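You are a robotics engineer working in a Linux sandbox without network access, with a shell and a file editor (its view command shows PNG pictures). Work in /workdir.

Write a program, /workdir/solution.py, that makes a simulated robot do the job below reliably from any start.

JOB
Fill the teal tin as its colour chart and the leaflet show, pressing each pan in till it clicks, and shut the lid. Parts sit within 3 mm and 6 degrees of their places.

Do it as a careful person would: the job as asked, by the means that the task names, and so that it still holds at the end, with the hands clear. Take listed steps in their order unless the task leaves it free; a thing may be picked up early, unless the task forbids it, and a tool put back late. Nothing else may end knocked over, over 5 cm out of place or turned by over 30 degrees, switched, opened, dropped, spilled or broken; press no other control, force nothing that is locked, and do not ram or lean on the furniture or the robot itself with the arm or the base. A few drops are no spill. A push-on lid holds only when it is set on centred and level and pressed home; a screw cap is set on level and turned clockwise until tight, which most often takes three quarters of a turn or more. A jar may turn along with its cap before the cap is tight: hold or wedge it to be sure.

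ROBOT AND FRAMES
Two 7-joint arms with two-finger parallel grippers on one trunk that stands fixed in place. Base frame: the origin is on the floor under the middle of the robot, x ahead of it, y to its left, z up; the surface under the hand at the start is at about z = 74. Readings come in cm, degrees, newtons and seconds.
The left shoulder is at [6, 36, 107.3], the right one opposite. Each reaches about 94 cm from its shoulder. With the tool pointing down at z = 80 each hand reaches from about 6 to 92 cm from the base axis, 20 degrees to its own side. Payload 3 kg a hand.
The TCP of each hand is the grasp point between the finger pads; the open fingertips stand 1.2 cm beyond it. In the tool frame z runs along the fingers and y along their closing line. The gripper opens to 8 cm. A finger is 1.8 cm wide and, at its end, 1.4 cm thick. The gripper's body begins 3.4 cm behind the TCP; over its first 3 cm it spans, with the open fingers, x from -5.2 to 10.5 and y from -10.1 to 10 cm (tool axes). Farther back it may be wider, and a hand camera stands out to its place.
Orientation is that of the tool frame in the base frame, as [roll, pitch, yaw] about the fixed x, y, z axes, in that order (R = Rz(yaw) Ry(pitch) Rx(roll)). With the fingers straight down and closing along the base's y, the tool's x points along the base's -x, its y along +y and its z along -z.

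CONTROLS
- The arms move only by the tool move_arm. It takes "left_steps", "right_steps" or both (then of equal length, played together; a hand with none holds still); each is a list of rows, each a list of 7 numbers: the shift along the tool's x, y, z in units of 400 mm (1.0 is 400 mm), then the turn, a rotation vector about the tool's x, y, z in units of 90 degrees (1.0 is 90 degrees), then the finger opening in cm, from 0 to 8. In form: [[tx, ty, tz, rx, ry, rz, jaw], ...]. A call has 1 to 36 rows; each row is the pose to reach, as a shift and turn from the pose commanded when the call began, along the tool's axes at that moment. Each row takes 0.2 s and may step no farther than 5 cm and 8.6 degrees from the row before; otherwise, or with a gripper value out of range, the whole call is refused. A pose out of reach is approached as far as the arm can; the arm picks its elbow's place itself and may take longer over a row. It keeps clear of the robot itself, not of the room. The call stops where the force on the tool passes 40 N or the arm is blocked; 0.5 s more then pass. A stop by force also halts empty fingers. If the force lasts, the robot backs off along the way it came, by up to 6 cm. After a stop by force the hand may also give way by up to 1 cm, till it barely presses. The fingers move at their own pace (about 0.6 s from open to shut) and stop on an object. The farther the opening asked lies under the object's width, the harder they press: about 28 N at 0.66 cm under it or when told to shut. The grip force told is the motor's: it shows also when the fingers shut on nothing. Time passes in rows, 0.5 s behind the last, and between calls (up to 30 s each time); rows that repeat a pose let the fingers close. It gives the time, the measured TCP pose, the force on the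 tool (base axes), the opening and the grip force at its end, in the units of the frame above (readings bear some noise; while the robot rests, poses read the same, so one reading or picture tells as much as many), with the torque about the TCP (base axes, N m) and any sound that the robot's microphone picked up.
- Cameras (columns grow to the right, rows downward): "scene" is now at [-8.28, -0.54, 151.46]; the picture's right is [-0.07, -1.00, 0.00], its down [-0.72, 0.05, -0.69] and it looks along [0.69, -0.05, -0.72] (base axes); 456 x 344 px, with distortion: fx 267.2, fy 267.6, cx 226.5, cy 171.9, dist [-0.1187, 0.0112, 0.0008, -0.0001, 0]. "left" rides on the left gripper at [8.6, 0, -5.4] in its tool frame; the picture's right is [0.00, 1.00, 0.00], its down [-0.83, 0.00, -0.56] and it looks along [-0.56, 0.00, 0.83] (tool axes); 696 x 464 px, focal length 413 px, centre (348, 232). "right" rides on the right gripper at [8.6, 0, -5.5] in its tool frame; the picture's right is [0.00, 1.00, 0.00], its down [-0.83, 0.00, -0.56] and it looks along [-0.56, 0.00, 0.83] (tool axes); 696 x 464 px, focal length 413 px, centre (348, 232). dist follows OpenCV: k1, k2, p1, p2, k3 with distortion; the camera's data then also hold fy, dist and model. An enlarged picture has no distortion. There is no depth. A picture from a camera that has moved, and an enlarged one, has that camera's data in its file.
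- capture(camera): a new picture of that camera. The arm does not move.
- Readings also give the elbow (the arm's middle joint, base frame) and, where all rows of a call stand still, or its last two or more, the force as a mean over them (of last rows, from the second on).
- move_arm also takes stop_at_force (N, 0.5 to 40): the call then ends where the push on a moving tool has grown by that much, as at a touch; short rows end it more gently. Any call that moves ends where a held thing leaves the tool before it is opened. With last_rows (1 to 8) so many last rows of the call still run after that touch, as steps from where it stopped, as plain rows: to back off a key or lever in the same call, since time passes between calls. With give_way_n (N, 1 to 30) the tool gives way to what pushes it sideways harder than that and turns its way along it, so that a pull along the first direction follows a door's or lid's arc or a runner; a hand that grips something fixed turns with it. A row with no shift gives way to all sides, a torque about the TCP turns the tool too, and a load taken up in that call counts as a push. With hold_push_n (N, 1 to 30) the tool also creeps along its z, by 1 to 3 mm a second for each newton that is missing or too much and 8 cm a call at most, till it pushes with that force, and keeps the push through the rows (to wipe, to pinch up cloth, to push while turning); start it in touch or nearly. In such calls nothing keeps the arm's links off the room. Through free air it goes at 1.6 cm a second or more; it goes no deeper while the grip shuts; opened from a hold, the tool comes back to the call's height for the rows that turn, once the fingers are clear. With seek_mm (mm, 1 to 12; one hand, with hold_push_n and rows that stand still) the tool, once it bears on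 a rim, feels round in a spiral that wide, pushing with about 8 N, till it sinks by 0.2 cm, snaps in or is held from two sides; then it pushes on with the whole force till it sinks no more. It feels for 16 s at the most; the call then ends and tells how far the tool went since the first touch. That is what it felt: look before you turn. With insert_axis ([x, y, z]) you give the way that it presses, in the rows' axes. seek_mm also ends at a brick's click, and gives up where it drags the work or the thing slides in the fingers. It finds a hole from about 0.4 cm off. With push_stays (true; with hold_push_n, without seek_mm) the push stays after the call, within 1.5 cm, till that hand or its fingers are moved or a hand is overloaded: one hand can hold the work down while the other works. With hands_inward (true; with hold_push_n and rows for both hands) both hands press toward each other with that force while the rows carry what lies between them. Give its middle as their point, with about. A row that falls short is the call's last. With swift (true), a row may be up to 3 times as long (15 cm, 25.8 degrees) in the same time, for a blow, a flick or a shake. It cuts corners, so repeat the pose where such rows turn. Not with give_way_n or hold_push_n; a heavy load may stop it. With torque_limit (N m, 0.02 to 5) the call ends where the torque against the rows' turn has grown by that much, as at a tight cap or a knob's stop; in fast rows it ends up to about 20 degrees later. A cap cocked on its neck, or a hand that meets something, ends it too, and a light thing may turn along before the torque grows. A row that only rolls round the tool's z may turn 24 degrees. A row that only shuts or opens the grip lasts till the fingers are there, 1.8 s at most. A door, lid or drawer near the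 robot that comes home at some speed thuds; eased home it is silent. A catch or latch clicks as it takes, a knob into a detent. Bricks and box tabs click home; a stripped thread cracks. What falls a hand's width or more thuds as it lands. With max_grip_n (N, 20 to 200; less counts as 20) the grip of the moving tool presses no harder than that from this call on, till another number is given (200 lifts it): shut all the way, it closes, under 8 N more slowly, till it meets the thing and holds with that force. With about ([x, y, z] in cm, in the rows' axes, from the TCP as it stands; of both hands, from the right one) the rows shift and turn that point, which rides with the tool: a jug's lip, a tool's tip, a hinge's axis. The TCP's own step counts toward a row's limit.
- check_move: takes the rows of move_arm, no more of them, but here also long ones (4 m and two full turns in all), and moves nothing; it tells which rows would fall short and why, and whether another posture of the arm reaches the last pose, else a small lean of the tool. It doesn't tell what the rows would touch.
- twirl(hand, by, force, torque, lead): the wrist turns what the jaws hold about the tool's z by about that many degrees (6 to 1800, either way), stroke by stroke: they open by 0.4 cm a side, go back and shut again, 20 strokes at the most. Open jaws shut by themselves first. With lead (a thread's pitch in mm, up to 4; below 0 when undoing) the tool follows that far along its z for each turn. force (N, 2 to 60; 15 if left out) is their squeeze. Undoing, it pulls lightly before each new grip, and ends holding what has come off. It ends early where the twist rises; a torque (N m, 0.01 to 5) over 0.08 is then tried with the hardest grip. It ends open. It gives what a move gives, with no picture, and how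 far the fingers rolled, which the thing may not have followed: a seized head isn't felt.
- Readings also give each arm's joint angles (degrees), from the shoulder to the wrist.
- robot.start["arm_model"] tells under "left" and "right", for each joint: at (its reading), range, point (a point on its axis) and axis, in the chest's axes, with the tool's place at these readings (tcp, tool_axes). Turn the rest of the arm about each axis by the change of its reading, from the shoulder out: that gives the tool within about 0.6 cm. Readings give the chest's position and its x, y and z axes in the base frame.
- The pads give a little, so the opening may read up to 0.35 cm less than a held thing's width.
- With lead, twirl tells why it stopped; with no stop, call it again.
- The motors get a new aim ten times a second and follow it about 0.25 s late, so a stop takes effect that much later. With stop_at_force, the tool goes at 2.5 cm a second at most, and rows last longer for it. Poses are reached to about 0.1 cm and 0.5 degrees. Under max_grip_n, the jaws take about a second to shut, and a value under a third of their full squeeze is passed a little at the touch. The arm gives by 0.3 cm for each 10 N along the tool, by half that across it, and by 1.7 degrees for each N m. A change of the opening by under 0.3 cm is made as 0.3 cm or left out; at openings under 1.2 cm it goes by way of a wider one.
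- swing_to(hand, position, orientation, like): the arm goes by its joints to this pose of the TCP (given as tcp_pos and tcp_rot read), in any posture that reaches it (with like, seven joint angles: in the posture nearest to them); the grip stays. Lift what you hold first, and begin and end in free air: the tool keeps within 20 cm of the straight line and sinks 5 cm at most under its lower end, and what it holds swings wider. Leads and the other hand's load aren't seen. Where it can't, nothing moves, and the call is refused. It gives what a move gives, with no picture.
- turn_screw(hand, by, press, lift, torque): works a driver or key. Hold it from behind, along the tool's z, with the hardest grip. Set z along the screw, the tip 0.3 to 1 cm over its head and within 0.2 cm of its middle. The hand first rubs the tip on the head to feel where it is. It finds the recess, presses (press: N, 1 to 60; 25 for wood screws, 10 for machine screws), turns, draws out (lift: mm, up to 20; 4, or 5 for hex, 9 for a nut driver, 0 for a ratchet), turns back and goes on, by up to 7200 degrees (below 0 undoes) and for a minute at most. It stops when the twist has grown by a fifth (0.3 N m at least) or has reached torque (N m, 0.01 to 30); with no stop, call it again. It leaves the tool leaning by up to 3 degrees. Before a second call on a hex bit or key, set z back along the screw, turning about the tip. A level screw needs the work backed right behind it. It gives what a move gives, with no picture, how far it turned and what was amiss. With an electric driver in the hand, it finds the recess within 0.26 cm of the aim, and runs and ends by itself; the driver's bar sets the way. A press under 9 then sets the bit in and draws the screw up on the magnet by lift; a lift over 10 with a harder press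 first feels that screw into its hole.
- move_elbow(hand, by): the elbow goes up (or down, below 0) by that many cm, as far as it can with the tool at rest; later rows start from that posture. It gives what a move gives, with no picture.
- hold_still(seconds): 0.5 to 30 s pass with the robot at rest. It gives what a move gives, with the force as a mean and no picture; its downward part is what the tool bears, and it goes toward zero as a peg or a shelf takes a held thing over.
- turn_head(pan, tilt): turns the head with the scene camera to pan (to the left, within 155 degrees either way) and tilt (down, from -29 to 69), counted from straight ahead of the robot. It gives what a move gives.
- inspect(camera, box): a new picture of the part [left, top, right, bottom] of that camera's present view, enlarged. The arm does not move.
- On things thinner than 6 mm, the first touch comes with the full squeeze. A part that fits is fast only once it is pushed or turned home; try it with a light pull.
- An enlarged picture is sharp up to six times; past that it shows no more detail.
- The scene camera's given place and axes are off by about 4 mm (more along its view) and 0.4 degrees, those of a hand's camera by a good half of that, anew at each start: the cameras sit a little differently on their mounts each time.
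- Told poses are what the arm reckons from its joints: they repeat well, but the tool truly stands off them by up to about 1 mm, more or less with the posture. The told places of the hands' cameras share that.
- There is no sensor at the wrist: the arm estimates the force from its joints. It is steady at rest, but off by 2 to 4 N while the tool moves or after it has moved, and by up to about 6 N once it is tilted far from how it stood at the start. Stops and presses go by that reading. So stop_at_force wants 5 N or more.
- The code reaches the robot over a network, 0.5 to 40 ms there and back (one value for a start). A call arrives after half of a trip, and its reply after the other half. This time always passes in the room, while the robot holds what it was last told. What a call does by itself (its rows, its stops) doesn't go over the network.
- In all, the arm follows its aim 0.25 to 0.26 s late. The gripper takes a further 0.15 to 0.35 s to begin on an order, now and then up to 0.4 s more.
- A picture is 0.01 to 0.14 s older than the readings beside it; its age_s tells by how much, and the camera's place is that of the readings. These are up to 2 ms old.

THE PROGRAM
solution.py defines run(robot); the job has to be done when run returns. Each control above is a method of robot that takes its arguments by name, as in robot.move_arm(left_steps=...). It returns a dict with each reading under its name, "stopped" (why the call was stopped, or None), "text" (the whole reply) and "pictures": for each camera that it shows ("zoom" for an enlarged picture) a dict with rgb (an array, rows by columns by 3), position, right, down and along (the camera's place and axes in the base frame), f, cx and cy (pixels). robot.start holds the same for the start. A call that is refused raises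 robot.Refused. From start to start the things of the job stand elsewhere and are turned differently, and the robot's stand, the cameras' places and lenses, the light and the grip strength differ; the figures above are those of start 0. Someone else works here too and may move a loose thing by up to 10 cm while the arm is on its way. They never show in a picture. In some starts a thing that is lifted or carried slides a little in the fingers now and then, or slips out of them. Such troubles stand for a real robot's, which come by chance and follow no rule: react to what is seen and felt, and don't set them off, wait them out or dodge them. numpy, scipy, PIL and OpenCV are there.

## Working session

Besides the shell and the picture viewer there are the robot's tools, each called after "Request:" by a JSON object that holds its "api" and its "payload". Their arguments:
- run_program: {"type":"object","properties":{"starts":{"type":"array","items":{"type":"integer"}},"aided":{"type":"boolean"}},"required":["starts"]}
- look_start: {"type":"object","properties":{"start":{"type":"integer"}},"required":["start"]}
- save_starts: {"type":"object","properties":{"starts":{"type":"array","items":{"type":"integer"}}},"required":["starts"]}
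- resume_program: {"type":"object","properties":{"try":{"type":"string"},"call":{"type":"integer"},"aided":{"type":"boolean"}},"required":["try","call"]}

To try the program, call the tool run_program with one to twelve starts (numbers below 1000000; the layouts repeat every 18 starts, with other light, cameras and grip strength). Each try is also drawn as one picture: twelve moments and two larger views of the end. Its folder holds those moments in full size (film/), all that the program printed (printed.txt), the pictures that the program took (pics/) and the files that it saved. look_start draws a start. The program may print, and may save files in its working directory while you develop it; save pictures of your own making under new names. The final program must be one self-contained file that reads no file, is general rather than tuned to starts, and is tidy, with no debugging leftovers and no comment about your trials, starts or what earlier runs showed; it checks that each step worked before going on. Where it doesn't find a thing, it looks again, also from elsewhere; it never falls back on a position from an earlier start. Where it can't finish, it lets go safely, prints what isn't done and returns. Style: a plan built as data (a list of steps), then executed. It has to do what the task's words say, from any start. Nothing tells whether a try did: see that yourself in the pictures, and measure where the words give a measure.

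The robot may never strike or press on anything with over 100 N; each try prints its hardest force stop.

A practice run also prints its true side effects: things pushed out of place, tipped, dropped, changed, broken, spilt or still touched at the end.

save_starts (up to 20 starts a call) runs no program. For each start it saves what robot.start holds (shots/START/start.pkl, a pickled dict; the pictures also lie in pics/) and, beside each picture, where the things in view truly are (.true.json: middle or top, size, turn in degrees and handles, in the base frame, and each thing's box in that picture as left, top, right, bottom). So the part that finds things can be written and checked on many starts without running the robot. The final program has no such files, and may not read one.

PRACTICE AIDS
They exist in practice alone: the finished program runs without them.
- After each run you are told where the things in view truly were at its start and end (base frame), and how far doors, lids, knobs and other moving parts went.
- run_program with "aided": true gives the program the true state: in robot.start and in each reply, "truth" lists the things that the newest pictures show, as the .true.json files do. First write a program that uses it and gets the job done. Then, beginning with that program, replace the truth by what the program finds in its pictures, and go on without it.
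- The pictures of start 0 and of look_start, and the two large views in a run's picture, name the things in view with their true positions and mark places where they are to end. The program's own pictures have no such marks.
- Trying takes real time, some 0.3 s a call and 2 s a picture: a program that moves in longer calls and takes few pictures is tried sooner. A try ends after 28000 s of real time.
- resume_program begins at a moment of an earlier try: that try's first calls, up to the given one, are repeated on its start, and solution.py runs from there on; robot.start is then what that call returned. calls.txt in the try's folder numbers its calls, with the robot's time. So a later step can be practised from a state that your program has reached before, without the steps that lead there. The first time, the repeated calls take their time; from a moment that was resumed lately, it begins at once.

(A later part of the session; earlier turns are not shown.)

```bash
cd /workdir && cat src/60_bench.py; cat build.sh; ls dev; cat dev/ed.py; ls -d runs/* 2>/dev/null | tail -30; df -h /workdir | tail -1
```

```text
# ---------------------------------------------------------------- what is known, and what can be done with it

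HOVER = 3.5
CARRY = 2.5
Grasp = namedtuple("Grasp", "arm hold jaw")
SQUARE = [(0, 0)]
ASKEW = list(itertools.product((0, -18, 18), (0, -10, 10)))[1:]
FAR_ASKEW = list(itertools.product((0, -18, 18, -33, 33), (0, -12, 12, -24, 24)))[1:]


@contextmanager
def supposing(thing, pose):
    """For planning: as if the thing were at that pose."""
    before, thing.pose = thing.pose, pose
    try:
        yield
    finally:
        thing.pose = before


def upright_rank(kind, R):
    """How a part let go in this attitude comes to lie: 0 as it should, 1 on a side, 2 upside down, 3 in doubt."""
    if kind is BRUSH:
        return 0
    lean = abs(R[2]) / kind.half
    lean = (np.linalg.norm(lean[:2]), lean[2]) if kind.round else lean
    second, first = np.argsort(lean)[-2:]
    if lean[first] < 1.5 * lean[second]:
        return 3
    return 1 if first < len(lean) - 1 else 2 * int(R[2, 2] < 0 and kind is not ERASER)


def steadied(part):
    """The turn about a round part's axis that makes its y level."""
    return turned(rot("z", heading(UP @ part.pose.R) if part.kind.round and part.pose.tilt > 3 else 0))


def fine_holds(part):
    """Tool poses on a part, in its frame, with which it can go straight into the tin."""
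    kind = part.kind
    if kind is BRUSH:
        holds = [turned(rot("z", roll)) @ kind.grip.along((slide, 0, 0)) @ turned(rot("z", flip))
                 for roll in (0, -7, 7, -14, 14, -20, 20) for slide in (0, -1.2, 1.2) for flip in (0, 180)]
    else:
        holds = [turned(rot("z", spin)) @ kind.grip.shifted(higher * UP)
                 for higher in (0, 0.25, 0.45, 0.6) for spin in range(0, 360, 15 if kind.round else 180)]
    return steadied(part) @ Pose.stack(holds)


def deep_holds(part, skews, any_way=False):
    """Tool poses on a part, in its frame, that take it firmly at some slant; askew, it turns as the fingers shut.

    The fingers close across its width or length, so that it can be turned upright; `any_way` adds its height.
    """
    axes, holds = (part.pose @ steadied(part)).R, []
    lines = [rot("z", spin)[:, 0] for spin in range(0, 360, 30 if part.kind.round else 90)] + [UP, -UP] * any_way
    for across in np.array(lines) @ axes.T if part.kind is not BRUSH else ():
        down = unit(across[2] * across - UP)
        for yaw, roll in skews if abs(across[2]) < 0.55 else ():
            R = rot("z", yaw) @ np.column_stack([np.cross(across, down), across, down]) @ rot("x", roll)
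            holds += [Pose(part.pose.p, R @ rot("y", -pitch)).along((0, 0, -back)) for pitch in (0, -12, -22, 12, 24, 34, 43)
                      for back in (0.8, 1.15, 1.35 + 0.015 * abs(pitch), *[1.65] * any_way)]
    return part.pose.inv() @ Pose.stack(holds)


def width_in(kind, hold):
    """How wide a part is between the fingers."""
    return np.ptp(hold.R[..., 1] @ kind.hull.T, axis=-1)


def clamped(kind, held):
    """How a part comes to sit once the fingers have shut on it: centred, and flat between them."""
    line = held.R[1]
    if kind.round and abs(line[2]) < 0.7:
        flat = held.R @ (line * (1, 1, 0))
    else:
        flat = held.R[:, abs(line).argmax()] * np.sign(line[abs(line).argmax()])
    return Pose(held.p * (1, 0, 1), turn_onto(flat, np.array([0.0, 1.0, 0.0])) @ held.R)


def aligned(kind, held, attitude, pose):
    """The tool pose nearest to an attitude that puts the part `held` (in the tool's frame) at a pose."""
    fix = turn_onto(attitude @ held.R[:, 2], pose.R[:, 2])
    if not kind.round:
        fix = rot("z", wrap(pose.yaw - heading(fix @ attitude @ held.R[:, 0]), 180)) @ fix
    return Pose(pose.p - fix @ attitude @ held.p, fix @ attitude)


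def landings(kind, held, limit):
    """Tool poses that set a held part down on the origin so that it lies better than rank `limit`, the best first."""
    flat = turn_onto(DOWN @ held.R[:, 2], UP if kind is not BRUSH else DOWN @ held.R[:, 2] * (1, 1, 0)) @ DOWN
    found, floor = [], Boxes.spans((-40, 40, -40, 40, -5, 0))
    for R in [flat] + [tool(0, pitch) for pitch in range(-24, 46, 6)] * (kind is not BRUSH):
        lying, rank = turned(R @ held.R), upright_rank(kind, R @ held.R)
        pose = lying.shifted(UP * (0.12 - lowest(kind, lying))) @ held.inv()
        hand = PALM.grown(0.5) + fingers(width_in(kind, held.inv()) + 1.0)
        if rank < limit and slant(pose) < 50 and hand.at(pose).clearance(floor) > 0.1:
            found.append((100 * rank + lying.gap(squared(lying))[1], pose))
    return sorted(found, key=lambda landing: landing[0])[:3]


class Bench:
    """The table and the things on it, as last seen."""

    def __init__(self, arms, table):
        self.arms, self.table = arms, table
        self.boards, self.parts = [], []
        self.edge = self.leaflet = None
        self.rests = self.walls = Boxes()
        self.tin = Tin()

    # --- room

    def board_boxes(self):
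        board = Boxes.spans((-BOARD_HALF[0], BOARD_HALF[0], -BOARD_HALF[1], BOARD_HALF[1], -BOARD_HEIGHT, 0))
        return Boxes.union([board.at(Pose((*b.p[:2], self.table + BOARD_HEIGHT), b.R)) for b in self.boards])

    def ground(self):
        return Boxes.spans((10, 200, -150, 150, self.table - 4, self.table)) + self.board_boxes()

    def fixtures(self):
        """The leaflet and the brush's rests."""
        if not self.leaflet:
            return self.rests
        half, height = LEAFLET_SIZE[0] / 2, LEAFLET_SIZE[1]
        sheet = Boxes.spans((0, 6, -half, half, 0, height)).at(turned(LEAFLET_LEAN))
        return self.rests + (sheet + Boxes.spans((0, 25, -half, half, 0, 2))).grown(1.5).at(self.leaflet)

    def loose(self, *but):
        return Boxes.union([part.boxes() for part in self.parts if part not in but])

    def things(self, *but):
        """All that stands on the table; before the tin is found, the room that it may take."""
        tin = self.tin.boxes() if self.tin.pose else Boxes.spans((30, 120, -80, 80, self.table, self.table + 17))
        return (Boxes() if self.tin in but else tin) + self.fixtures() + self.loose(*but)

    def obstacles(self, *but):
        return self.ground() + self.walls + self.things(*but)

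    # --- looking

    def viewpoint(self, targets, distance, turn=0.0, facing=None, arms=None):
        """The arm and pose from which the targets are best seen, looking `turn` degrees off the arm's own way."""
        point, obstacles, options = targets.mean(0), self.obstacles(), []
        screens = self.tin.lid_boxes(self.tin.pose) if self.tin.pose else Boxes()
        for arm, off, tilt in itertools.product(arms or self.arms, range(-180, 180, 20), (5, 20, 32, 44)):
            R = tool(heading(point - arm.shoulder) + off, tilt - LENS_SLANT)
            eye = point - distance * R @ LENS.R[:, 2]
            pose = Pose(eye - R @ LENS.p, R)
            if arm.reaches(pose, 1.0):
                cost = abs(wrap(off - turn)) + abs(tilt - 22) + 300 * screens.hide(eye, targets).mean()
                cost += 1.5 * np.linalg.norm(point - arm.shoulder) + 10 * arm.parked
                cost += 0 if facing is None else 4 * max(0, angle_between(facing, eye - point) - 45)
                options.append((cost, arm, pose))
        for _, arm, pose in sorted(options, key=lambda option: option[0]):
            if arm.room(Pose.stack([pose, pose.along((0, 0, 2))]), WIDE, obstacles, -1).min() > 0.9:
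                return arm, pose
        raise Trouble("no hand can look there")

    # --- taking and setting down

    def grasps(self, part, holds, arms, *ignoring, margin=0.0):
        """Those of the holds that these arms can take, each with its cost, the best first."""
        obstacles, found = self.obstacles(part, *ignoring), []
        holds = holds[slant(part.pose @ holds) < 50]
        for arm, play in itertools.product(arms, (1.3, 0.7)):
            keep, gap = np.arange(len(holds.p)), np.ones(len(holds.p))
            poses, jaws = part.pose @ holds, width_in(part.kind, holds) + play
            for back, up in ((0, 0), (1.7, 0), (HOVER, 0), (0, CARRY)):
                way = poses[keep].along((0, 0, -back)).shifted(up * UP)
                gap[keep] = np.minimum(gap[keep], arm.room(way, jaws[keep], obstacles, 0.5 + 2 * margin))
                keep = keep[(gap[keep] > 0.12 + margin) & (jaws[keep] < WIDE)]
            keep = keep[arm.headroom(poses[keep].along((0, 0, -8)), obstacles) > 0.6]
            cost = 0.1 * slant(poses) + 0.03 * np.maximum(0, abs(arm.posture(poses)[1]) - 90) - 4 * np.minimum(gap, 0.7)
            cost += 7 * np.linalg.norm(holds.p, axis=1) - play + 0.05 * np.linalg.norm(part.pose.p - arm.pose.p)
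            found += [(cost[i], Grasp(arm, holds[i], jaws[i])) for i in keep]
        return sorted(found, key=lambda option: option[0])

    def entry(self, arm, well, held, spare=0.5):
        """The lowest tool pose at which the arm can let a part go into its well, or None."""
        tin, kind, options = self.tin, well.kind, []
        for yaw in range(-180, 180, {PAN: 180, ROUND: 15}.get(kind, 90)):
            attitude = tool(tin.pose.yaw + 90 + yaw)
            pose = aligned(kind, held, attitude, tin.pose @ well.seat)
            if np.trace(pose.R.T @ attitude) > (2.6 if kind is BRUSH else 2.9) and arm.reaches(pose, spare):
                options.append((abs(yaw) + 0.5 * abs(arm.posture(pose)[1]), pose))
        jaw, lifts = width_in(kind, held.inv()) + 0.3, np.arange(*well.let_go, 0.02)
        for _, pose in sorted(options, key=lambda option: option[0]):
            poses = Pose.stack([pose.shifted(lift * UP) for lift in (*lifts, 3.0)])
            around = tin.lid_boxes(tin.pose) + self.fixtures() + self.ground()
            clear = np.nonzero(fingers(jaw).clearances(poses, tin.base_boxes(tin.pose), 0.1)[:-1] > 0.02)[0]
            if len(clear) and arm.room(poses[[clear[0], -1]], jaw + 0.3, around, spare).min() > 0.1:
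                return poses[clear[0]]
        return None

    def nearest_first(self, arms):
        return sorted(arms, key=lambda arm: np.linalg.norm(arm.pose.p - self.tin.pose.p))

    def setters(self, well, spare=0.5):
        """The arms that can fill a well."""
        holds = fine_holds(Part(well.kind, well.seat))
        holds = [holds[i] for i in range(2 if well.kind is BRUSH else 1)]
        return self.nearest_first(arm for arm in self.arms if any(self.entry(arm, well, h.inv(), spare) for h in holds))

    def spots(self, part, shun):
        """Free, flat places on the table and the boards, away from the part `shun`; those on the way to the tin first."""
        reach = np.linalg.norm(part.kind.half) + 0.6
        grid = self.edge(np.array([(x, y, 0) for x in np.arange(6.0, 36, 2) for y in np.arange(-44.0, 45, 2)]))
        grid[:, 2] = self.table + 3
        ground = self.ground()
        levels = np.array([ground.top(grid + reach * rot("z", a)[:, 0]) for a in range(0, 360, 45)])
        grid[:, 2] = levels[0]
        free = self.things(part).distance(grid + 0.8 * UP)
        way = np.linalg.norm(grid - part.pose.p, axis=1) + 0.7 * np.linalg.norm(grid - self.tin.pose.p, axis=1)
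        fit = (np.ptp(levels, axis=0) < 0.1) & (free > reach + 2.0)
        if shun not in (None, part):
            fit &= np.linalg.norm(grid - shun.pose.p, axis=1) > 14
        return grid[fit][np.argsort((way - 3 * np.minimum(free, 7))[fit])]

    def landing(self, arm, part, held, limit, takers, shun=None):
        """A tool pose at which the arm sets a part down, lying better than rank `limit`, or None.

        A part that ends upright must be fit to be taken from there by one of the takers.
        """
        kind, obstacles, spots = part.kind, self.obstacles(part), self.spots(part, shun)
        jaw, yaws = width_in(kind, held.inv()) + 1.0, (0, -30, 30, -60, 60, -90, 90, -125, 125)
        for (badness, local), spot in itertools.product(landings(kind, held, limit), spots[:300:2]):
            poses = Pose.stack([level(*spot, heading(spot - arm.shoulder) + yaw) for yaw in yaws]) @ local
            room = np.minimum(*(arm.room(poses.shifted(z * UP), jaw, obstacles) for z in (0, HOVER)))
            for pose in (poses[i] for i in np.nonzero(room > 0.08)[0]):
                lying = squared(pose @ held)
                with supposing(part, lying.shifted(UP * (spot[2] - lowest(kind, lying)))):
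                    if badness >= 100 or not takers or self.grasps(part, fine_holds(part), takers, margin=0.3):
                        return pose
        return None

    def next_grasp(self, part, takers, shun=None):
        """How to take a part: so that a taker can set it in, else to set it down better or away from `shun`."""
        rank = min(upright_rank(part.kind, part.pose.R), 2)
        fine = self.grasps(part, fine_holds(part), takers) if rank == 0 and not shun else []
        if fine:
            return fine[0][1]
        for skews in (SQUARE, ASKEW):
            holds = fine_holds(part) if part.kind is BRUSH else deep_holds(part, skews)
            options = []
            for cost, grasp in self.grasps(part, holds, self.arms)[:120]:
                options += [(cost + 0.3 * bad, grasp) for bad, _ in landings(part.kind, grasp.hold.inv(), max(rank, 1))[:1]]
            for _, grasp in sorted(options, key=lambda option: option[0])[:6]:
                if self.landing(grasp.arm, part, grasp.hold.inv(), max(rank, 1), takers, shun):
                    return grasp
        return None

    def any_grasp(self, part):
        """Some hold on a part that lies awkwardly, to carry it to a free place however it may lie there; or None."""
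        for skews in (SQUARE, ASKEW, FAR_ASKEW):
            for _, grasp in self.grasps(part, deep_holds(part, skews, any_way=True), self.arms)[:12]:
                if self.landing(grasp.arm, part, grasp.hold.inv(), 4, ()):
                    return grasp
        return None

    def can_take(self, part, *ignoring):
        """Whether any hand gets round the part."""
        def holds():
            yield fine_holds(part)
            yield from (deep_holds(part, skews) for skews in (SQUARE, ASKEW))

        return any(self.grasps(part, these, self.arms, *ignoring) for these in holds())

    def blocker(self, part):
        """A neighbour that keeps the hands from a part, or None."""
        near = sorted((p for p in self.parts if p is not part and p.pose.gap(part.pose)[0] < 12),
                      key=lambda p: p.pose.gap(part.pose)[0])
        for others in itertools.chain(*(itertools.combinations(near[:5], count) for count in (1, 2))):
            if self.can_take(part, *others):
                for other in others:
                    if self.can_take(other):
                        return other
        return None

    # --- the lid and the tin

    def lid_push(self, leans=(0, 8, 15, 22, 28), spare=0.5):
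        """An arm and the poses along which its shut fingers push the lid nearly home from behind, or None."""
        tin, obstacles = self.tin, self.ground() + self.fixtures() + self.loose()
        angles, back = np.linspace(tin.angle, Tin.AJAR, 31), tin.pose.R[:, 1]
        lids = Pose.stack([tin.lid(tin.pose, angle) for angle in angles])
        over = np.clip((95 - angles) / 25, 0, 1)[:, None]
        for most, x, arm, flip in itertools.product(leans, (0, 4, -4, 8, -8), self.nearest_first(self.arms), (90, -90)):
            points = lids((x, -Tin.HALF[1], Tin.LID_DEPTH) + over * (0, 1.6, 0)) + 0.95 * back + (1.4 * over - 0.2) * UP
            axis = np.cross(points[0] - arm.shoulder, UP)
            path = [Pose(point, rot(axis, most * np.clip((angle - 40) / 70, 0, 1)) @ tool(tin.pose.yaw + flip))
                    for point, angle in zip(points, angles)]
            behind = path[0].shifted(1.8 * back - 0.3 * UP)
            path = [behind.shifted(4 * UP), behind, *path]
            poses = Pose.stack(path)
            if arm.reaches(poses, spare).all() and arm.room(poses, 0.0, obstacles, spare).min() > 0.5:
                if all(arm.headroom(poses[[i + 1]], tin.lid_boxes(tin.pose, angles[i]))[0] > 0.4 for i in range(0, 31, 3)):
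                    return arm, path
        return None

    def workable(self, spare, parts):
        """Whether the wells, the lid and these parts are within the hands' reach."""
        if not all(self.setters(well, spare) for well in self.tin.wells if not well.filled):
            return False
        return bool(self.lid_push((22,), spare)) and all(self.can_take(part, *self.parts) for part in parts)

    def tin_shift(self, parts):
        """The least shift that makes the tin workable: a grasp on its wall and the pose to drag it to; or None."""
        tin, start, (x, y) = self.tin, self.tin.pose, Tin.HALF - Tin.WALL / 2
        places = [(-x, 0, 90), (x, 0, 90), (0, -y, 0), (-6, -y, 0), (6, -y, 0)]
        holds = [Pose((u, v, TIP + 0.1), tool(yaw + flip)) for u, v, yaw in places for flip in (0, 180)]
        others = self.loose() + self.fixtures() + self.board_boxes()
        grasps = [Grasp(arm, hold, 1.3) for hold, arm in itertools.product(holds, self.arms)
                  if arm.room(start @ Pose.stack([hold, hold.shifted(HOVER * UP)]), 1.4,
                              others + tin.lid_boxes(start)).min() > 0.2]
        body = tin.boxes().at(start.inv())
        least = min(0.5, tin.boxes().clearance(others) - 0.05)
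        shifts = itertools.product(np.arange(-6, 22, 1.5), np.arange(-6, 7, 2.0), range(-28, 29, 7))
        for back, aside, turn in sorted(shifts, key=lambda s: math.hypot(s[0], s[1], 0.25 * s[2])):
            goal = Pose(start.p + self.edge.R @ (-back, aside, 0), rot("z", turn) @ start.R)
            way = Pose.stack([start.toward(goal, share) for share in np.linspace(0, 1, 7)])
            if self.edge.inv()(goal(rectangle(0, 0, x, y)))[:, 0].min() < 3 or body.clearances(way, others).min() < least:
                continue
            with supposing(tin, goal):
                for grasp in grasps if self.workable(1.2, parts) else ():
                    if grasp.arm.room(way @ grasp.hold, 1.4, others).min() > 0.2:
                        return grasp, goal
        return None


cd /workdir; if [ "$1" = final ]; then cat src/*.py > solution.py; else cat src/*.py dev/hooks.py $2 > solution.py; fi; python -c "import ast;ast.parse(open('solution.py').read())"; wc -l solution.py
base.py
benches.pkl
bias.py
ed.py
exp1.py
exp2.py
he.pkl
hooks.py
lg.sh
lib.py
miss.sh
mkbench.py
mont.py
plansim.py
pr.sh
show.py
sk.sh
def sub(f,a,b):
    f='/workdir/src/'+f if '/' not in f else f
    import glob
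    f=glob.glob(f+'*')[0]
    s=open(f).read(); assert s.count(a)==1,(f,a,s.count(a)); open(f,'w').write(s.replace(a,b))
def between(f,a,b,new):
    import glob
    f=glob.glob('/workdir/src/'+f+'*')[0]
    s=open(f).read(); i=s.index(a); j=s.index(b,i+1); assert s.count(a)==1,(a,s.count(a)); open(f,'w').write(s[:i]+new+s[j:])
runs/010_start22
runs/010_start23
runs/010_start24
runs/010_start25
runs/010_start26
runs/010_start27
runs/011_start28
runs/011_start29
runs/011_start30
runs/011_start31
runs/011_start32
runs/011_start33
runs/011_start34
runs/011_start35
runs/012_start0
runs/013_start0
runs/013_start1
runs/013_start20
runs/013_start21
runs/014_start1
runs/014_start21
runs/015_start21
runs/016_start21
runs/017_start38
runs/017_start39
runs/017_start41
runs/018_start38
runs/018_start41
runs/018_start48
runs/018_start51
/dev/vda        252G  3.5G   78G   5% /
```

```bash
cd /workdir && cat dev/hooks.py dev/lib.py dev/bias.py dev/miss.sh dev/sk.sh dev/show.py; cat src/42_parts.py | head -150
```

```text
# ======== development hooks
import time as _time, pickle as _pickle, traceback as _tb, functools as _ft, sys as _sys
np.set_printoptions(precision=2, suppress=True, linewidth=200)
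class _G: f=None; depth=0; worker=None; pics=0; calls=0; t0=_time.time(); views=[]; truth=None
def _log(*a):
    if _G.f is None: _G.f=open('log.txt','w')
    print('%4.0f c%-4d'%(_time.time()-_G.t0,_G.calls)+' '*_G.depth,*a,file=_G.f,flush=True)
def _s(x):
    if isinstance(x,Pose): return '(%s y%.1f t%.1f)'%(x.p,x.yaw,min(x.tilt,180-x.tilt)) if x.p.ndim==1 else 'stack'
    if isinstance(x,Part): return '%s%s%s'%(x.kind.name,_s(x.pose),'' if x.colour is None else x.colour)
    if isinstance(x,Well): return x.name
    if isinstance(x,Arm): return x.side
    if isinstance(x,Grasp): return 'G(%s %s %.1f)'%(x.arm.side,_s(x.hold),x.jaw)
    if isinstance(x,Fit): return 'Fit(%s s%.2f n%d)'%(_s(x.pose),x.score,x.seen)
    if isinstance(x,(list,tuple)): return '['+' '.join(map(_s,x[:3]))+']'
    if isinstance(x,(View,Boxes)) or callable(x): return type(x).__name__
    return str(x)
def _trace(cls,names):
    for n in names.split():
        def mk(f,n):
            @_ft.wraps(f)
            def g(self,*a,**k):
                _log(n,*map(_s,a)); _G.depth+=1
                try: r=f(self,*a,**k)
                except Trouble as e: _G.depth-=1; _log('!!',n,e); raise
                _G.depth-=1
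                if r is not None: _log('=',_s(r))
                return r
            return g
        setattr(cls,n,mk(getattr(cls,n),n))
_trace(Scout,'survey_table locate_tin read_chart check scan find_all')
_trace(Worker,'take put_down set_in lies_in fill push_home bring_tin_near lower_lid snap_lid coax recover find_again')
_fe=fit_edges
def fit_edges(thing,pose,views,*a,**k):
    r=_fe(thing,pose,views,*a,**k); who=_sys._getframe(1).f_code.co_name
    if who in('weigh_up','watch_tin','lies_in','locate_tin','watch_marks'):
        _log(who,'p%s'%getattr(views[-1],'n','?'),_s(r),'d',r.pose.p-pose.p,'%.1f'%pose.gap(r.pose)[1])
        _G.views.append((who,_G.calls,[getattr(v,'n',None) for v in views],[(v.hidden.c,v.hidden.R,v.hidden.h) for v in views],getattr(thing,'name','tin'),(pose.p,pose.R),(r.pose.p,r.pose.R),[w.filled for w in _G.worker.tin.wells]))
    return r
_fp=fit_part
def fit_part(kind,pose,views,*a,**k):
    r=_fp(kind,pose,views,*a,**k); who=_sys._getframe(1).f_code.co_name
    if who=='check':
        _log(who,'p%s'%getattr(views[-1],'n','?'),_s(r),'d',r.pose.p-pose.p,'%.1f'%pose.gap(r.pose)[1])
        _G.views.append((who,_G.calls,[getattr(v,'n',None) for v in views],[(v.hidden.c,v.hidden.R,v.hidden.h) for v in views],kind.name,(pose.p,pose.R),(r.pose.p,r.pose.R),[w.filled for w in _G.worker.tin.wells]))
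    return r
_see=Arm.see; _cams={}
def _see2(self,*a,**k):
    v=_see(self,*a,**k); v.n=_G.calls; _cams[v.n]=(v.camera.p,v.camera.R,v.tool.p,v.tool.R,self.opening,self.side); return v
Arm.see=_see2
_lg=Worker.let_go
def _lg2(self,play):
    l=self.load; w=[w for w in self.tin.wells if not w.filled]; P=self.tin.pose.inv()@l.arm.pose@l.held
    if w: _log('RELEASE',w[0].name,P(l.part.kind.foot)-w[0].seat.p*(1,1,0),'yaw %.1f tilt %.1f'%(wrap(P.yaw,180),P.tilt),'held',l.held.p)
    return _lg(self,play)
Worker.let_go=_lg2
_fl=Arm.find_lens
def _fl2(self):
    r=_fl(self); _log('lens',self.side,r,self.lens); return r
Arm.find_lens=_fl2
class _Robot:
    def __init__(s,r): s._r=r; s.start=r.start; s.Refused=r.Refused
    def __getattr__(s,n):
        f=getattr(s._r,n)
        def g(**k):
            r=f(**k); _G.calls+=1
            if n in('move_arm','move_elbow','swing_to'):
                h=k.get('hand') or ('left' if 'left_steps' in k else 'right')
                ex=[l[:150] for l in r['text'].split('\n') if l and not l.startswith(('left_','right_','chest','head','clock','left joints allow','right joints allow','stops so far')) and (n!='move_elbow' or 'out of reach' not in l)]
                _log('.',h[0],len(k[h+'_steps']) if n=='move_arm' else n,np.array(r[h+'_tcp_pos']),np.array(r[h+'_tcp_rot']).round(1),'F',np.array(r[h+'_contact_force']).round(0),'o',r[h+'_opening'],'t',r['clock'],'j',np.array(r[h+'_joint angles']).round(0).astype(int),'e',np.array(r[h+'_elbow']).round(0).astype(int),*ex)
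            return r
        return g
_run=run; _wi=Worker.__init__
def _wi2(self,robot): _wi(self,robot); _G.worker=self
Worker.__init__=_wi2
_co=carry_out; _states={}
def _state(w):
    pk=lambda p:p and (p.p,p.R); b=w.bench
    return dict(table=b.table,boards=[pk(x) for x in b.boards],edge=pk(b.edge),leaflet=pk(b.leaflet),tin=pk(b.tin.pose),angle=b.tin.angle,rests=(b.rests.c,b.rests.R,b.rests.h),middle=w.middle,lens=[a.lens for a in w.arms],
      parts=[(p.kind.name,pk(p.pose),p.colour) for p in b.parts],wells=[(x.colour,x.filled) for x in b.tin.wells],arms=[(pk(a.pose),a.opening,a.jaw) for a in w.arms],calls=_G.calls)
def carry_out(step,worker):
    _log('#### STEP',step.what); _states[step.what]=_state(worker); return _co(step,worker)
def run(robot):
    _G.t0=_time.time()
    try: _run(_Robot(robot))
    except Exception: _log(_tb.format_exc()); print(_tb.format_exc()[-900:])
    _states['end']=_state(_G.worker)
    _pickle.dump(dict(views=_G.views,cams=_cams,states=_states),open('dbg.pkl','wb')); print('calls',_G.calls,'real %.0f s'%(_time.time()-_G.t0))
import glob,pickle,json,sys,time
for _f in sorted(glob.glob('/workdir/src/*.py')): exec(compile(open(_f).read(),_f,'exec'))
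sys.path.insert(0,'/workdir/dev')
from mont import mont
np.set_printoptions(precision=3,suppress=True,linewidth=170)
def loadpic(path):
    d=json.load(open(path[:-4]+'.json')); d['rgb']=cv2.imread(path)[...,::-1].copy(); return d
def draw(view,pts,img=None,col=(0,255,0),gain=1.4):
    if img is None: img=np.clip(view.rgb[...,::-1]*gain,0,255).astype(np.uint8).copy()
    for u,v in view.project(pts).reshape(-1,2):
        if 0<=u<img.shape[1] and 0<=v<img.shape[0]: cv2.circle(img,(int(u*16-8),int(v*16-8)),14,col,-1,cv2.LINE_AA,4)
    return img
def unpack(d):
    v=View(dict(position=d['p'],right=d['R'][:,0],down=d['R'][:,1],along=d['R'][:,2],f=d['f'][0],fy=d['f'][1],cx=d['centre'][0],cy=d['centre'][1],rgb=d['rgb']))
    v.hidden=Boxes(*d['hid']); return v
def truthpose(t): return level(*t['centre'],t['yaw'])
def dataset():
    out={}
    for d in sorted(glob.glob('/workdir/runs/009_*')+glob.glob('/workdir/runs/010_*')+glob.glob('/workdir/runs/011_*')):
        s=int(d.split('start')[1]); o=pickle.load(open(d+'/out.pkl','rb'))
        for c in ('scene','left','right'):
            for t in json.load(open(f'/workdir/shots/{s%18}/pics/000_{c}.true.json'))['things']: o['truth'].setdefault(t['name'],t)
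        o['scene']=[unpack(v) for v in o['scene']]; o['views']=[(a,b,k,[unpack(v) for v in vs]) for a,b,k,vs in o['views']]
        out[s%18]=o
    return dict(sorted(out.items()))
def stitch(vs):
    t=vs[1:]; c=t[0].centre; W,H=int(696+196*696/380),int(464+170*696/380)
    img=np.zeros((H,W,3),np.uint8)
    for v in t:
        d=c-v.centre; M=np.float32([[1,0,d[0]],[0,1,d[1]]])
        w=cv2.warpAffine(v.rgb,M,(W,H),flags=cv2.INTER_CUBIC,borderMode=cv2.BORDER_REPLICATE); m=cv2.warpAffine(np.ones(v.rgb.shape[:2],np.uint8),M,(W,H),flags=cv2.INTER_NEAREST)
        img[m>0]=w[m>0]
    return unpack(dict(p=t[0].camera.p,R=t[0].camera.R,f=t[0].f,centre=c,rgb=img,hid=(t[0].hidden.c,t[0].hidden.R,t[0].hidden.h)))
def crop(v,point,r=60,k=3):
    u,w=np.clip(v.project(point),r,v.size-r).astype(int)
    return View(dict(position=v.eye,right=v.camera.R[:,0],down=v.camera.R[:,1],along=v.camera.R[:,2],f=v.f[0]*k,cx=(v.centre[0]-u+r)*k,cy=(v.centre[1]-w+r)*k,rgb=cv2.resize(v.rgb[w-r:w+r,u-r:u+r],None,fx=k,fy=k,interpolation=cv2.INTER_CUBIC)))
def plan_view(b,extra=(),k=7,centre=None,size=(62,90)):
    c=np.mean([x.p for x in b.boards],0) if centre is None else centre
    img=np.full((int(size[0]*k),int(size[1]*k),3),255,np.uint8)
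    px=lambda P:np.column_stack([(c[1]+size[1]/2-P[:,1])*k,(c[0]+size[0]*0.55-P[:,0])*k]).astype(np.int32)
    def boxes(B,col):
        for cc,R,h in zip(B.c,B.R,B.h):
            P=cc+(np.array(list(itertools.product((-1,1),repeat=3)))*h)@R.T; cv2.polylines(img,[cv2.convexHull(px(P))],True,col,1,cv2.LINE_AA)
    boxes(b.board_boxes(),(0,140,200)); boxes(b.fixtures(),(150,150,150)); boxes(b.tin.boxes(),(130,130,0)); boxes(b.loose(),(0,0,0))
    for p in b.parts: cv2.putText(img,getattr(p,'name','').replace('large ','')[:4]+(' %d'%p.pose.tilt if p.pose.tilt>3 else ''),tuple(map(int,px(p.pose.p[None])[0]+(-12,-12))),0,0.4,(0,0,200))
    for a in b.arms: cv2.circle(img,tuple(map(int,px(a.shoulder[None])[0])),int(79.4*k),(0,200,0),1)
    cv2.polylines(img,[px(b.edge(np.array([(0,-60,0),(0,60,0.)])))],False,(0,0,0),1)
    for B in extra: boxes(B,(255,0,255))
    return img
KIND={k.name:k for k in (*KINDS,BRUSH)}
class Run:
    def __init__(s,pat):
        s.d=sorted(glob.glob('/workdir/runs/'+pat))[-1]; s.g=pickle.load(open(s.d+'/dbg.pkl','rb')); s.fits=s.g['views']
        s.files=dict(zip([int(l.split()[0]) for l in open(s.d+'/calls.txt') if 'inspect' in l],sorted(glob.glob(s.d+'/pics/*_zoom.png'),key=lambda f:int(f.split('/')[-1].split('_')[0]))))
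    def view(s,n,hidden=None):
        v=View(loadpic(s.files[n])); p,R,tp,tR,o,side=s.g['cams'][n]; v.camera=Pose(p,R); v.tool=Pose(tp,tR); v.opening=o; v.side=side; v.n=n
        v.hidden=Boxes(*hidden) if hidden else fingers(o).grown(0.08).at(v.tool); return v
    def case(s,f):
        who,c,ns,hs,name,p0,p1,filled=f
        thing=KIND.get(name) or Tin()
        if name=='tin':
            for w,x in zip(thing.wells,filled): w.filled=x
        return thing,[s.view(n,h) for n,h in zip(ns,hs)],Pose(*p0),Pose(*p1)
    def at(s,n,who=None): return [s.case(f) for f in s.fits if f[2][-1]==n and who in (None,f[0])]
    def show(s,n,who=None,gain=1.3):
        img=None
        for (t,vs,p0,p1) in s.at(n,who):
            v=vs[-1]; P=t.edges(p1,v).at(p1).points; img=draw(v,P[v.sees(P)],img,(0,255,0) if not isinstance(t,Tin) else (0,0,255),gain)
        return img if img is not None else draw(s.view(n),np.zeros((0,3)),gain=gain)
    def bench(s,key,L=None):
        o=s.g['states'][key]; L=int(s.d.split('start')[1])%18
        class R_: pass
        r=R_(); r.start=pickle.load(open(f'/workdir/shots/{L}/start.pkl','rb')); arms=[Arm(r,x) for x in ('left','right')]
        for a,(p,op,jaw) in zip(arms,o['arms']): a.pose,a.opening,a.jaw=Pose(*p),op,jaw
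        b=Bench(arms,o['table']); b.boards=[Pose(*x) for x in o['boards']]; b.edge=Pose(*o['edge']); b.walls=BEYOND_TABLE.at(b.edge); b.leaflet=o['leaflet'] and Pose(*o['leaflet']); b.tin.pose=Pose(*o['tin']); b.tin.angle=o['angle']; b.rests=Boxes(*o['rests'])
        b.parts=[Part(KIND[k],Pose(*p),c) for k,p,c in o['parts']]
        for w,(c,f) in zip(b.tin.wells,o['wells']): w.colour,w.filled=c,f
        return b
exec(open('/workdir/dev/lib.py').read())
import re,collections
S=collections.defaultdict(list)
for d in sorted(sum((glob.glob('/workdir/runs/'+p) for p in sys.argv[1:]),[])):
    try: r=Run(d.split('/')[-1])
    except Exception: continue
    z={}
    for l in open(d+'/log.txt'):
        m=re.search(r'c(\d+)\s+\. (\w) (\w+) \[(.*?)\] .* o ([\d.]+)',l)
        if m: z[int(m[1])]=(float(m[4].split()[2]),float(m[5]))
    last=None
    for f in r.fits:
        who,c,ns,hs,name,p0,p1,filled=f; p0,p1=Pose(*p0),Pose(*p1); cam=r.g['cams'][ns[-1]]; T=Pose(cam[2],cam[3])
        if who=='watch_tin': S['tin z',min(sum(filled)//3,4) if sum(filled)<12 else sum(filled)].append([p1.p[2]-74.8])
        if who=='locate_tin': S['loc z',0].append([p1.p[2]-74.8])
        if who=='check': last=(c,p1)
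        if who=='check' and name!='brush' and p1.tilt<1 and np.linalg.norm(p1.p-T.p)<6: S['check z',name].append([min(p1.p[2]-75.4,p1.p[2]-74.8,key=abs)])
        if who=='weigh_up' and last and c-last[0] in(5,6) and last[1].tilt<1 and name!='brush' and slant(T)<3:
            rest=min((75.4,74.8),key=lambda x:abs(x-last[1].p[2])); S['held z',name].append([p1.p[2]-(rest+z[c-1][0]-z[c-2][0]),(T.inv()@p1).p[1]]); last=None
        if who=='lies_in' and p0.gap(p1)[1]<3 and p0.gap(p1)[0]<0.25: S['lies',name].append((p1.p-p0.p)@T.R*(1,1,-1)+(0,0,0.1))
for k in sorted(S,key=str): a=np.array(S[k]); print(k,len(a),'med',np.median(a,0).round(3),'sd',a.std(0).round(3))
# miss.sh RUN : what led to each miss
for f in /workdir/runs/$1/log.txt; do echo "== $f"; grep -B${2:-12} -E "!! (set_in|coax) .*not dropped" $f | grep -v -E "= (True|False)|lies_in (left|right)|find_again|check" | sed -E 's/^ *[0-9]+ //; s/  +/ /g; s/\[ /[/g; s/; the commanded.*//; s/Fit\(\(/(/; s/ t [0-9.]+ j \[[^]]*\] e \[[^]]*\]//' | cut -c1-150; done
# sk.sh RUN "text" [count] : skeleton without moves
f=$(ls -d /workdir/runs/$1 | tail -1)/log.txt; n=$(grep -n -m1 -- "$2" $f | cut -d: -f1); sed -n "$n,\$p" $f | grep -E "STEP|take |put_down|set_in|!!|RELEASE|bring_tin|coax|scan|locate_tin p|stopped|leant" | head -${3:-40} | sed -E 's/^ *[0-9]+ //; s/  +/ /g; s/\[ /[/g; s/; the commanded.*//; s/Fit\(\(/(/; s/ t [0-9.]+ j \[[^]]*\] e \[[^]]*\]//' | cut -c1-${4:-150}
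exec(open('/workdir/dev/lib.py').read())
r=Run(sys.argv[1]); ns=[int(x) for x in sys.argv[2:]]
mont([r.show(n) for n in ns],'/tmp/m.png',2 if len(ns)<5 else 3,1.0 if len(ns)<5 else 0.72)
def patches(view, ground, dark):
    """Four-sided or round regions of a part's size that are darker (or whiter) than all round them.

    Each is given as the way to its middle, its two half sides (as tangents) and whether it is round.
    """
    white = view.smooth(0.7).min(2)
    found = []
    for threshold in np.geomspace(white.max(), max(0.15 * white.max(), 1.0), 26)[1:]:
        _, labels, stats, middles = cv2.connectedComponentsWithStats(np.uint8((white < threshold) == dark), connectivity=4)
        for label in np.nonzero(stats[1:, 4] > 60)[0] + 1:
            left, top, width, height, area = stats[label]
            depth = ground.cast(view.eye, view.eye + view.rays(middles[label]))[0] - 1.5
            cut = min(left, top, *(view.size - (left + width, top + height))) < 2
            if cut or not 1.2 < area * (depth / view.f[0]) ** 2 < 20 or area < 0.3 * width * height:
                continue
            mask = np.uint8(labels[top:top + height, left:left + width] == label)
            border = cv2.findContours(mask, cv2.RETR_EXTERNAL, cv2.CHAIN_APPROX_NONE)[0][0]
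            hull = cv2.convexHull(border)
            if area > 0.92 * cv2.contourArea(hull):
                corners = hull[:, 0] + (left + 0.5, top + 0.5)
                found.append(patch_shape(view, corners + 0.5 * unit(corners - middles[label])))
    groups = []
    for patch in found:
        same = [g for g in groups if patch.like(g[-1])]
        same[0].append(patch) if same else groups.append([patch])
    return [group[len(group) // 2] for group in sorted(groups, key=len, reverse=True) if len(group) > 1]


class Patch(namedtuple("Patch", "sight sides round")):
    def like(self, other):
        size, other_size = (math.sqrt(abs(np.linalg.det(p.sides))) for p in (self, other))
        return np.linalg.norm(self.sight[:, 2] - other.sight[:, 2]) < 0.2 * size and abs(size / other_size - 1) < 0.12

    def poses(self, eye, half):
        """The poses of a face of this half size that would look so; its z points out of the face."""
        for quarter in range(2):
            shape = self.sides @ rot("z", 90 * quarter)[:2, :2] / half
            _, scales, axes = np.linalg.svd(shape)
            for lean in (-1, 1):
                face = np.vstack([shape / scales[0], lean * math.sqrt(1 - (scales[1] / scales[0]) ** 2) * axes[1]]).T
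                yield Pose(eye + self.sight[:, 2] / scales[0], self.sight @ np.column_stack([*face, np.cross(*face)]))
            if self.round:
                return


def patch_shape(view, hull):
    rays = view.rays(hull)
    ahead = rays.mean(0)
    for _ in range(2):
        sight = turn_onto(-UP, ahead) @ rot("x", 180)
        xy = rays @ sight
        xy = np.float32(100 * xy[:, :2] / xy[:, 2:])
        m = cv2.moments(xy)
        ahead = sight @ (m["m10"] / m["m00"], m["m01"] / m["m00"], 100)
    stretch = np.linalg.cholesky(np.array([[m["mu20"], m["mu11"]], [m["mu11"], m["mu02"]]]) / m["m00"])
    even = np.linalg.solve(stretch, xy.T).T
    radius = np.linalg.norm(even, axis=1)
    _, size, angle = cv2.minAreaRect(np.float32(even))
    is_round = radius.max() < 2.17
    sides = stretch @ rot("z", angle)[:2, :2] @ np.diag([1, -1]) * (2 if is_round else math.sqrt(3)) / 100
    return Patch(sight, sides, is_round)


def faces(kind, dark):
    """The faces of a kind of part that show paint (dark) or are white, with their half sizes."""
    x, y, z = kind.half
    if dark:
        return [(Pose((0, 0, z)), kind.half[:2] - kind.rim)] if kind.rim else []
    flat = [(Pose((0, 0, -z), rot("x", 180)), kind.half[:2])]
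    if kind.round:
        return flat
    spins = [Pose(R=rot("z", turn)) for turn in ((0, 180) if kind.rim else (0,))]
    return flat + [(face @ spin, half) for spin in spins for face, half in
                   ((Pose((x, 0, 0), rot("y", 90)), (z, y)), (Pose((0, y, 0), rot("x", -90)), (x, z)))]


def lowest(kind, pose):
    return pose(kind.hull)[:, 2].min()


def squared(pose):
    """The pose turned by the least so that one of its faces is level."""
    axis = pose.R[:, abs(pose.R[2]).argmax()]
    return Pose(pose.p, turn_onto(axis * np.sign(axis[2]), UP) @ pose.R)


def fit_part(kind, pose, views, reaches=(0.3, 0.15, 0.05)):
    """Fits a part that lies about there: flat, unless the pictures speak for a slant."""
    free = fit_edges(kind, pose, views, reaches, (1.0, 1.0, 0.4, 20, 20, 20))
    slant = free.pose.gap(squared(free.pose))[1]
    fit = free._replace(score=free.score - 0.03 - 0.1 * (slant > 35))
    if slant < 22:
        flat = fit_edges(kind, squared(free.pose), views, reaches, (1.0, 1.0, 0.4, 0.02, 0.02, 20))
        fit = max(fit, flat, key=lambda f: f.score)
    if kind is ERASER and fit.pose.R[2, 2] < 0:
        fit = fit._replace(pose=fit.pose @ Pose(R=rot("x", 180)))
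    return fit


def paint_colour(kind, pose, view):
    """The paint's colour against the white of the rim, or None where it does not show."""
    top = kind.half[2] * UP
    if not kind.rim or angle_between(pose.R[:, 2], view.eye - pose(top)) > 68:
        return None
    paint = pose(np.concatenate([kind.points * share for share in (0.2, 0.4, 0.6)]) + top)
    rim = pose(kind.points - kind.normals * kind.rim / 2 + top)
    paint, rim = (view.colours(points[view.sees(points)], 0.5) if view.sees(points).mean() > 0.4 else None
                  for points in (paint, rim))
    if paint is None or rim is None:
        return None
    return np.median(paint, 0) / np.maximum(np.percentile(rim, 75, axis=0), 1.0)


def find_parts(view, ground, known):
    """The parts that a picture shows on the boxes `ground`, but for those in the boxes `known`."""
    parts = []
    for dark in (True, False):
        for patch in patches(view, ground, dark):
            way = patch.sight[:, 2]
            spot = view.eye + way * ground.cast(view.eye, view.eye + way)[0]
            if Boxes.union([known, view.hidden, *(part.boxes() for part in parts)]).grown(0.1).hide(view.eye, spot)[0]:
                continue
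            floor = ground.top(spot + way * 0.8 / way[2] + 3 * UP)[0]
            tries = []
            for kind in (kind for kind in KINDS if kind.round == patch.round):
                for face, half in faces(kind, dark):
                    for pose in (face_pose @ face.inv() for face_pose in patch.poses(view.eye, np.array(half))):
                        slide = (floor - lowest(kind, pose)) / way[2]
                        if abs(slide) < 1.5 + 0.1 * np.linalg.norm(spot - view.eye):
                            fit = fit_part(kind, pose.shifted(slide * way), [view])
                            if view.frames(fit.pose(kind.hull), -8).all() and fit.seen > 60:
                                tries.append(Part(kind, fit.pose, paint_colour(kind, fit.pose, view), fit.score))
            best = max(tries, key=lambda part: part.score, default=None)
            if best and best.score > 0.7:
                parts.append(best)
    return parts
```

```bash
cd /workdir && sh dev/miss.sh '018_*' 16 | head -150
```

```text
== /workdir/runs/018_start38/log.txt
c323 . r 3 [67.87 -23.35 78.26] [-180. 0. 94.5] F [0. -2. -1.] o 2.1
c324 . r 4 [67.86 -23.42 77.78] [-180. 0. 94.5] F [0. -1. -1.] o 2.1
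c325 weigh_up p325 ([67.82 -23.46 76.41] y-176.0 t0.6) s0.93 n130) d [-0.03 0.01 0.01] 0.9
c325 watch_marks p325 ([71.86 -19.65 74.82] y-175.4 t0.0) s0.95 n56) d [0. -0.03 0. ] 0.0
c326 . r 5 [67.96 -23.41 77.16] [-180. -0.1 94.5] F [0. -1. 1.] o 2.1
c327 . r 3 [67.88 -23.45 77.19] [179.9 -0.1 94.6] F [1. 1. 3.] o 2.1
c327 RELEASE back row, pan 6 [0.02 0. 0.2 ] yaw -0.5 tilt 0.5 held [-0.04 -0.04 1.37]
c328 . r 3 [67.89 -23.47 77.18] [179.8 -0.1 94.5] F [-0. 0. 4.] o 2.61
c329 . r 5 [67.81 -23.44 80.59] [179.9 -0.1 94.6] F [-1. -1. -1.] o 2.61
c330 lies_in p330 ([67.98 -23.3 75.47] y-175.2 t1.1) s0.54 n166) d [0.12 0.18 0.25] 1.2
c331 !! set_in the pan has not dropped into its place
--
c379 . r 4 [81.21 -15.27 77.13] [179.7 -0.3 94.7] F [0. 0. -0.] o 2.1
c380 . r 3 [81.22 -15.17 77.14] [179.7 -0.3 94.7] F [1. -0. -0.] o 2.1
c381 . r 3 [81.22 -15.17 77.14] [179.7 -0.3 94.7] F [1. -0. -0.] o 2.1
c382 . r 3 [81.32 -15.16 77.12] [179.7 -0.3 94.7] F [0. -1. -1.] o 2.1
c383 . r 3 [81.22 -15.15 77.15] [179.7 -0.3 94.7] F [1. -2. -1.] o 2.1
c384 . r 5 [81.26 -15.16 76.82] [179.7 -0.4 94.7] F [0. -2. 2.] o 2.1
c384 RELEASE front row, pan 1 [-0.01 -0.02 -0.13] yaw -0.1 tilt 0.1 held [-0.11 -0.01 1.23]
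c385 . r 3 [81.25 -15.16 76.63] [179.7 -0.4 94.7] F [1. -0. -0.] o 2.61
c386 . r 5 [81.25 -15.16 80.14] [179.7 -0.4 94.7] F [0. 0. 0.] o 2.61
c387 lies_in p387 ([81.21 -15.24 75.39] y-177.3 t5.2) s0.79 n166) d [-0.04 0.04 0.08] 5.6
c388 !! set_in the pan has not dropped into its place
--
c774 . r 3 [60.51 -18.04 76.71] [179.8 10.4 104. ] F [-1. -2. -0.] o 2.85
c775 . r 3 [60.51 -17.94 76.69] [179.8 10.4 104. ] F [-0. -1. -0.] o 2.85
c776 . r 3 [60.51 -17.94 76.7 ] [179.8 10.4 104. ] F [-0. -1. -0.] o 2.85
c776 RELEASE round pan [0. -0.04 0.13] yaw 30.1 tilt 0.1 held [-0.24 -0.01 1. ]
c777 . r 3 [60.48 -17.94 76.68] [179.8 10.4 104. ] F [-1. -2. 1.] o 3.36
c778 . r 5 [60.49 -17.99 80.14] [180. 10.1 104. ] F [-0. -2. 0.] o 3.36
c779 lies_in p779 ([60.61 -18.22 75.42] y164.7 t11.3) s0.97 n160) d [0.01 0.17 0.2 ] 11.3
c782 !! set_in the round pan has not dropped into its place
== /workdir/runs/018_start41/log.txt
== /workdir/runs/018_start48/log.txt
c543 . r 3 [67.03 -23.08 78.34] [179.7 -1.9 168.3] F [0. 0. 0.] o 2.7
c544 . r 4 [67.14 -23.17 77.76] [179.7 -1.9 168.3] F [0. 0. 0.] o 2.7
c545 weigh_up p545 ([67.41 -23.31 76.24] y-102.0 t0.1) s0.93 n87) d [-0.01 0.01 0.01] 0.2
c545 watch_marks p545 ([72.6 -15.72 74.72] y-102.2 t0.0) s0.99 n60) d [0.02 -0.03 0. ] 0.0
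c546 . r 4 [67.11 -23.15 77.17] [179.7 -1.9 168.3] F [0. 1. 1.] o 2.7
c547 . r 4 [67.09 -23.16 76.78] [179.7 -1.9 168.3] F [0. 1. 1.] o 2.7
c547 RELEASE eraser [0.02 -0.02 -0.26] yaw 0.3 tilt 0.1 held [-0.34 -0.09 1.51]
c548 . r 3 [67.09 -23.15 76.78] [179.7 -1.9 168.3] F [0. 1. 1.] o 3.21
c549 . r 5 [67.08 -23.13 80.29] [179.7 -1.9 168.3] F [0. 0. -2.] o 3.21
c550 lies_in p550 ([67.23 -23.07 75.1 ] y-102.3 t6.5) s0.90 n100) d [-0.15 0.21 -0.02] 6.5
c551 !! set_in the eraser has not dropped into its place
== /workdir/runs/018_start51/log.txt
c650 . r 4 [76.2 -15.76 77.21] [-179.9 2.4 98. ] F [1. 3. 3.] o 0.86
c651 weigh_up p651 ([76.14 -15.68 76.14] y-171.9 t90.0) s0.92 n97) d [-0.02 0. -0.02] 0.3
c651 watch_marks p651 ([76.1 -15.7 74.82] y97.7 t0.0) s0.87 n355) d [-0. 0.01 0. ] 0.0
c652 . r 3 [76.12 -15.75 77.19] [-179.8 2.4 98. ] F [1. 2. 2.] o 0.86
c653 . r 3 [76.1 -15.85 77.18] [-179.8 2.4 98. ] F [2. 2. 1.] o 0.86
c654 . r 3 [76.16 -15.76 77.21] [-179.8 2.4 98.1] F [-1. 1. 1.] o 0.86
c654 RELEASE brush [0.02 -0.01 1.32] yaw -89.7 tilt 90.0 held [0.14 -0.04 1.07]
c655 . r 3 [76.25 -15.79 77.25] [-179.9 2. 97.7] F [1. 2. 0.] o 1.38
c656 . r 5 [76.17 -15.77 80.62] [-179.8 2.1 97.7] F [0. 4. 0.] o 1.34
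c657 lies_in p657 ([75.99 -15.57 75.72] y-81.6 t89.3) s0.40 n178) d [-0.11 0.12 0.1 ] 1.7
c659 !! set_in the brush has not dropped into its place
```

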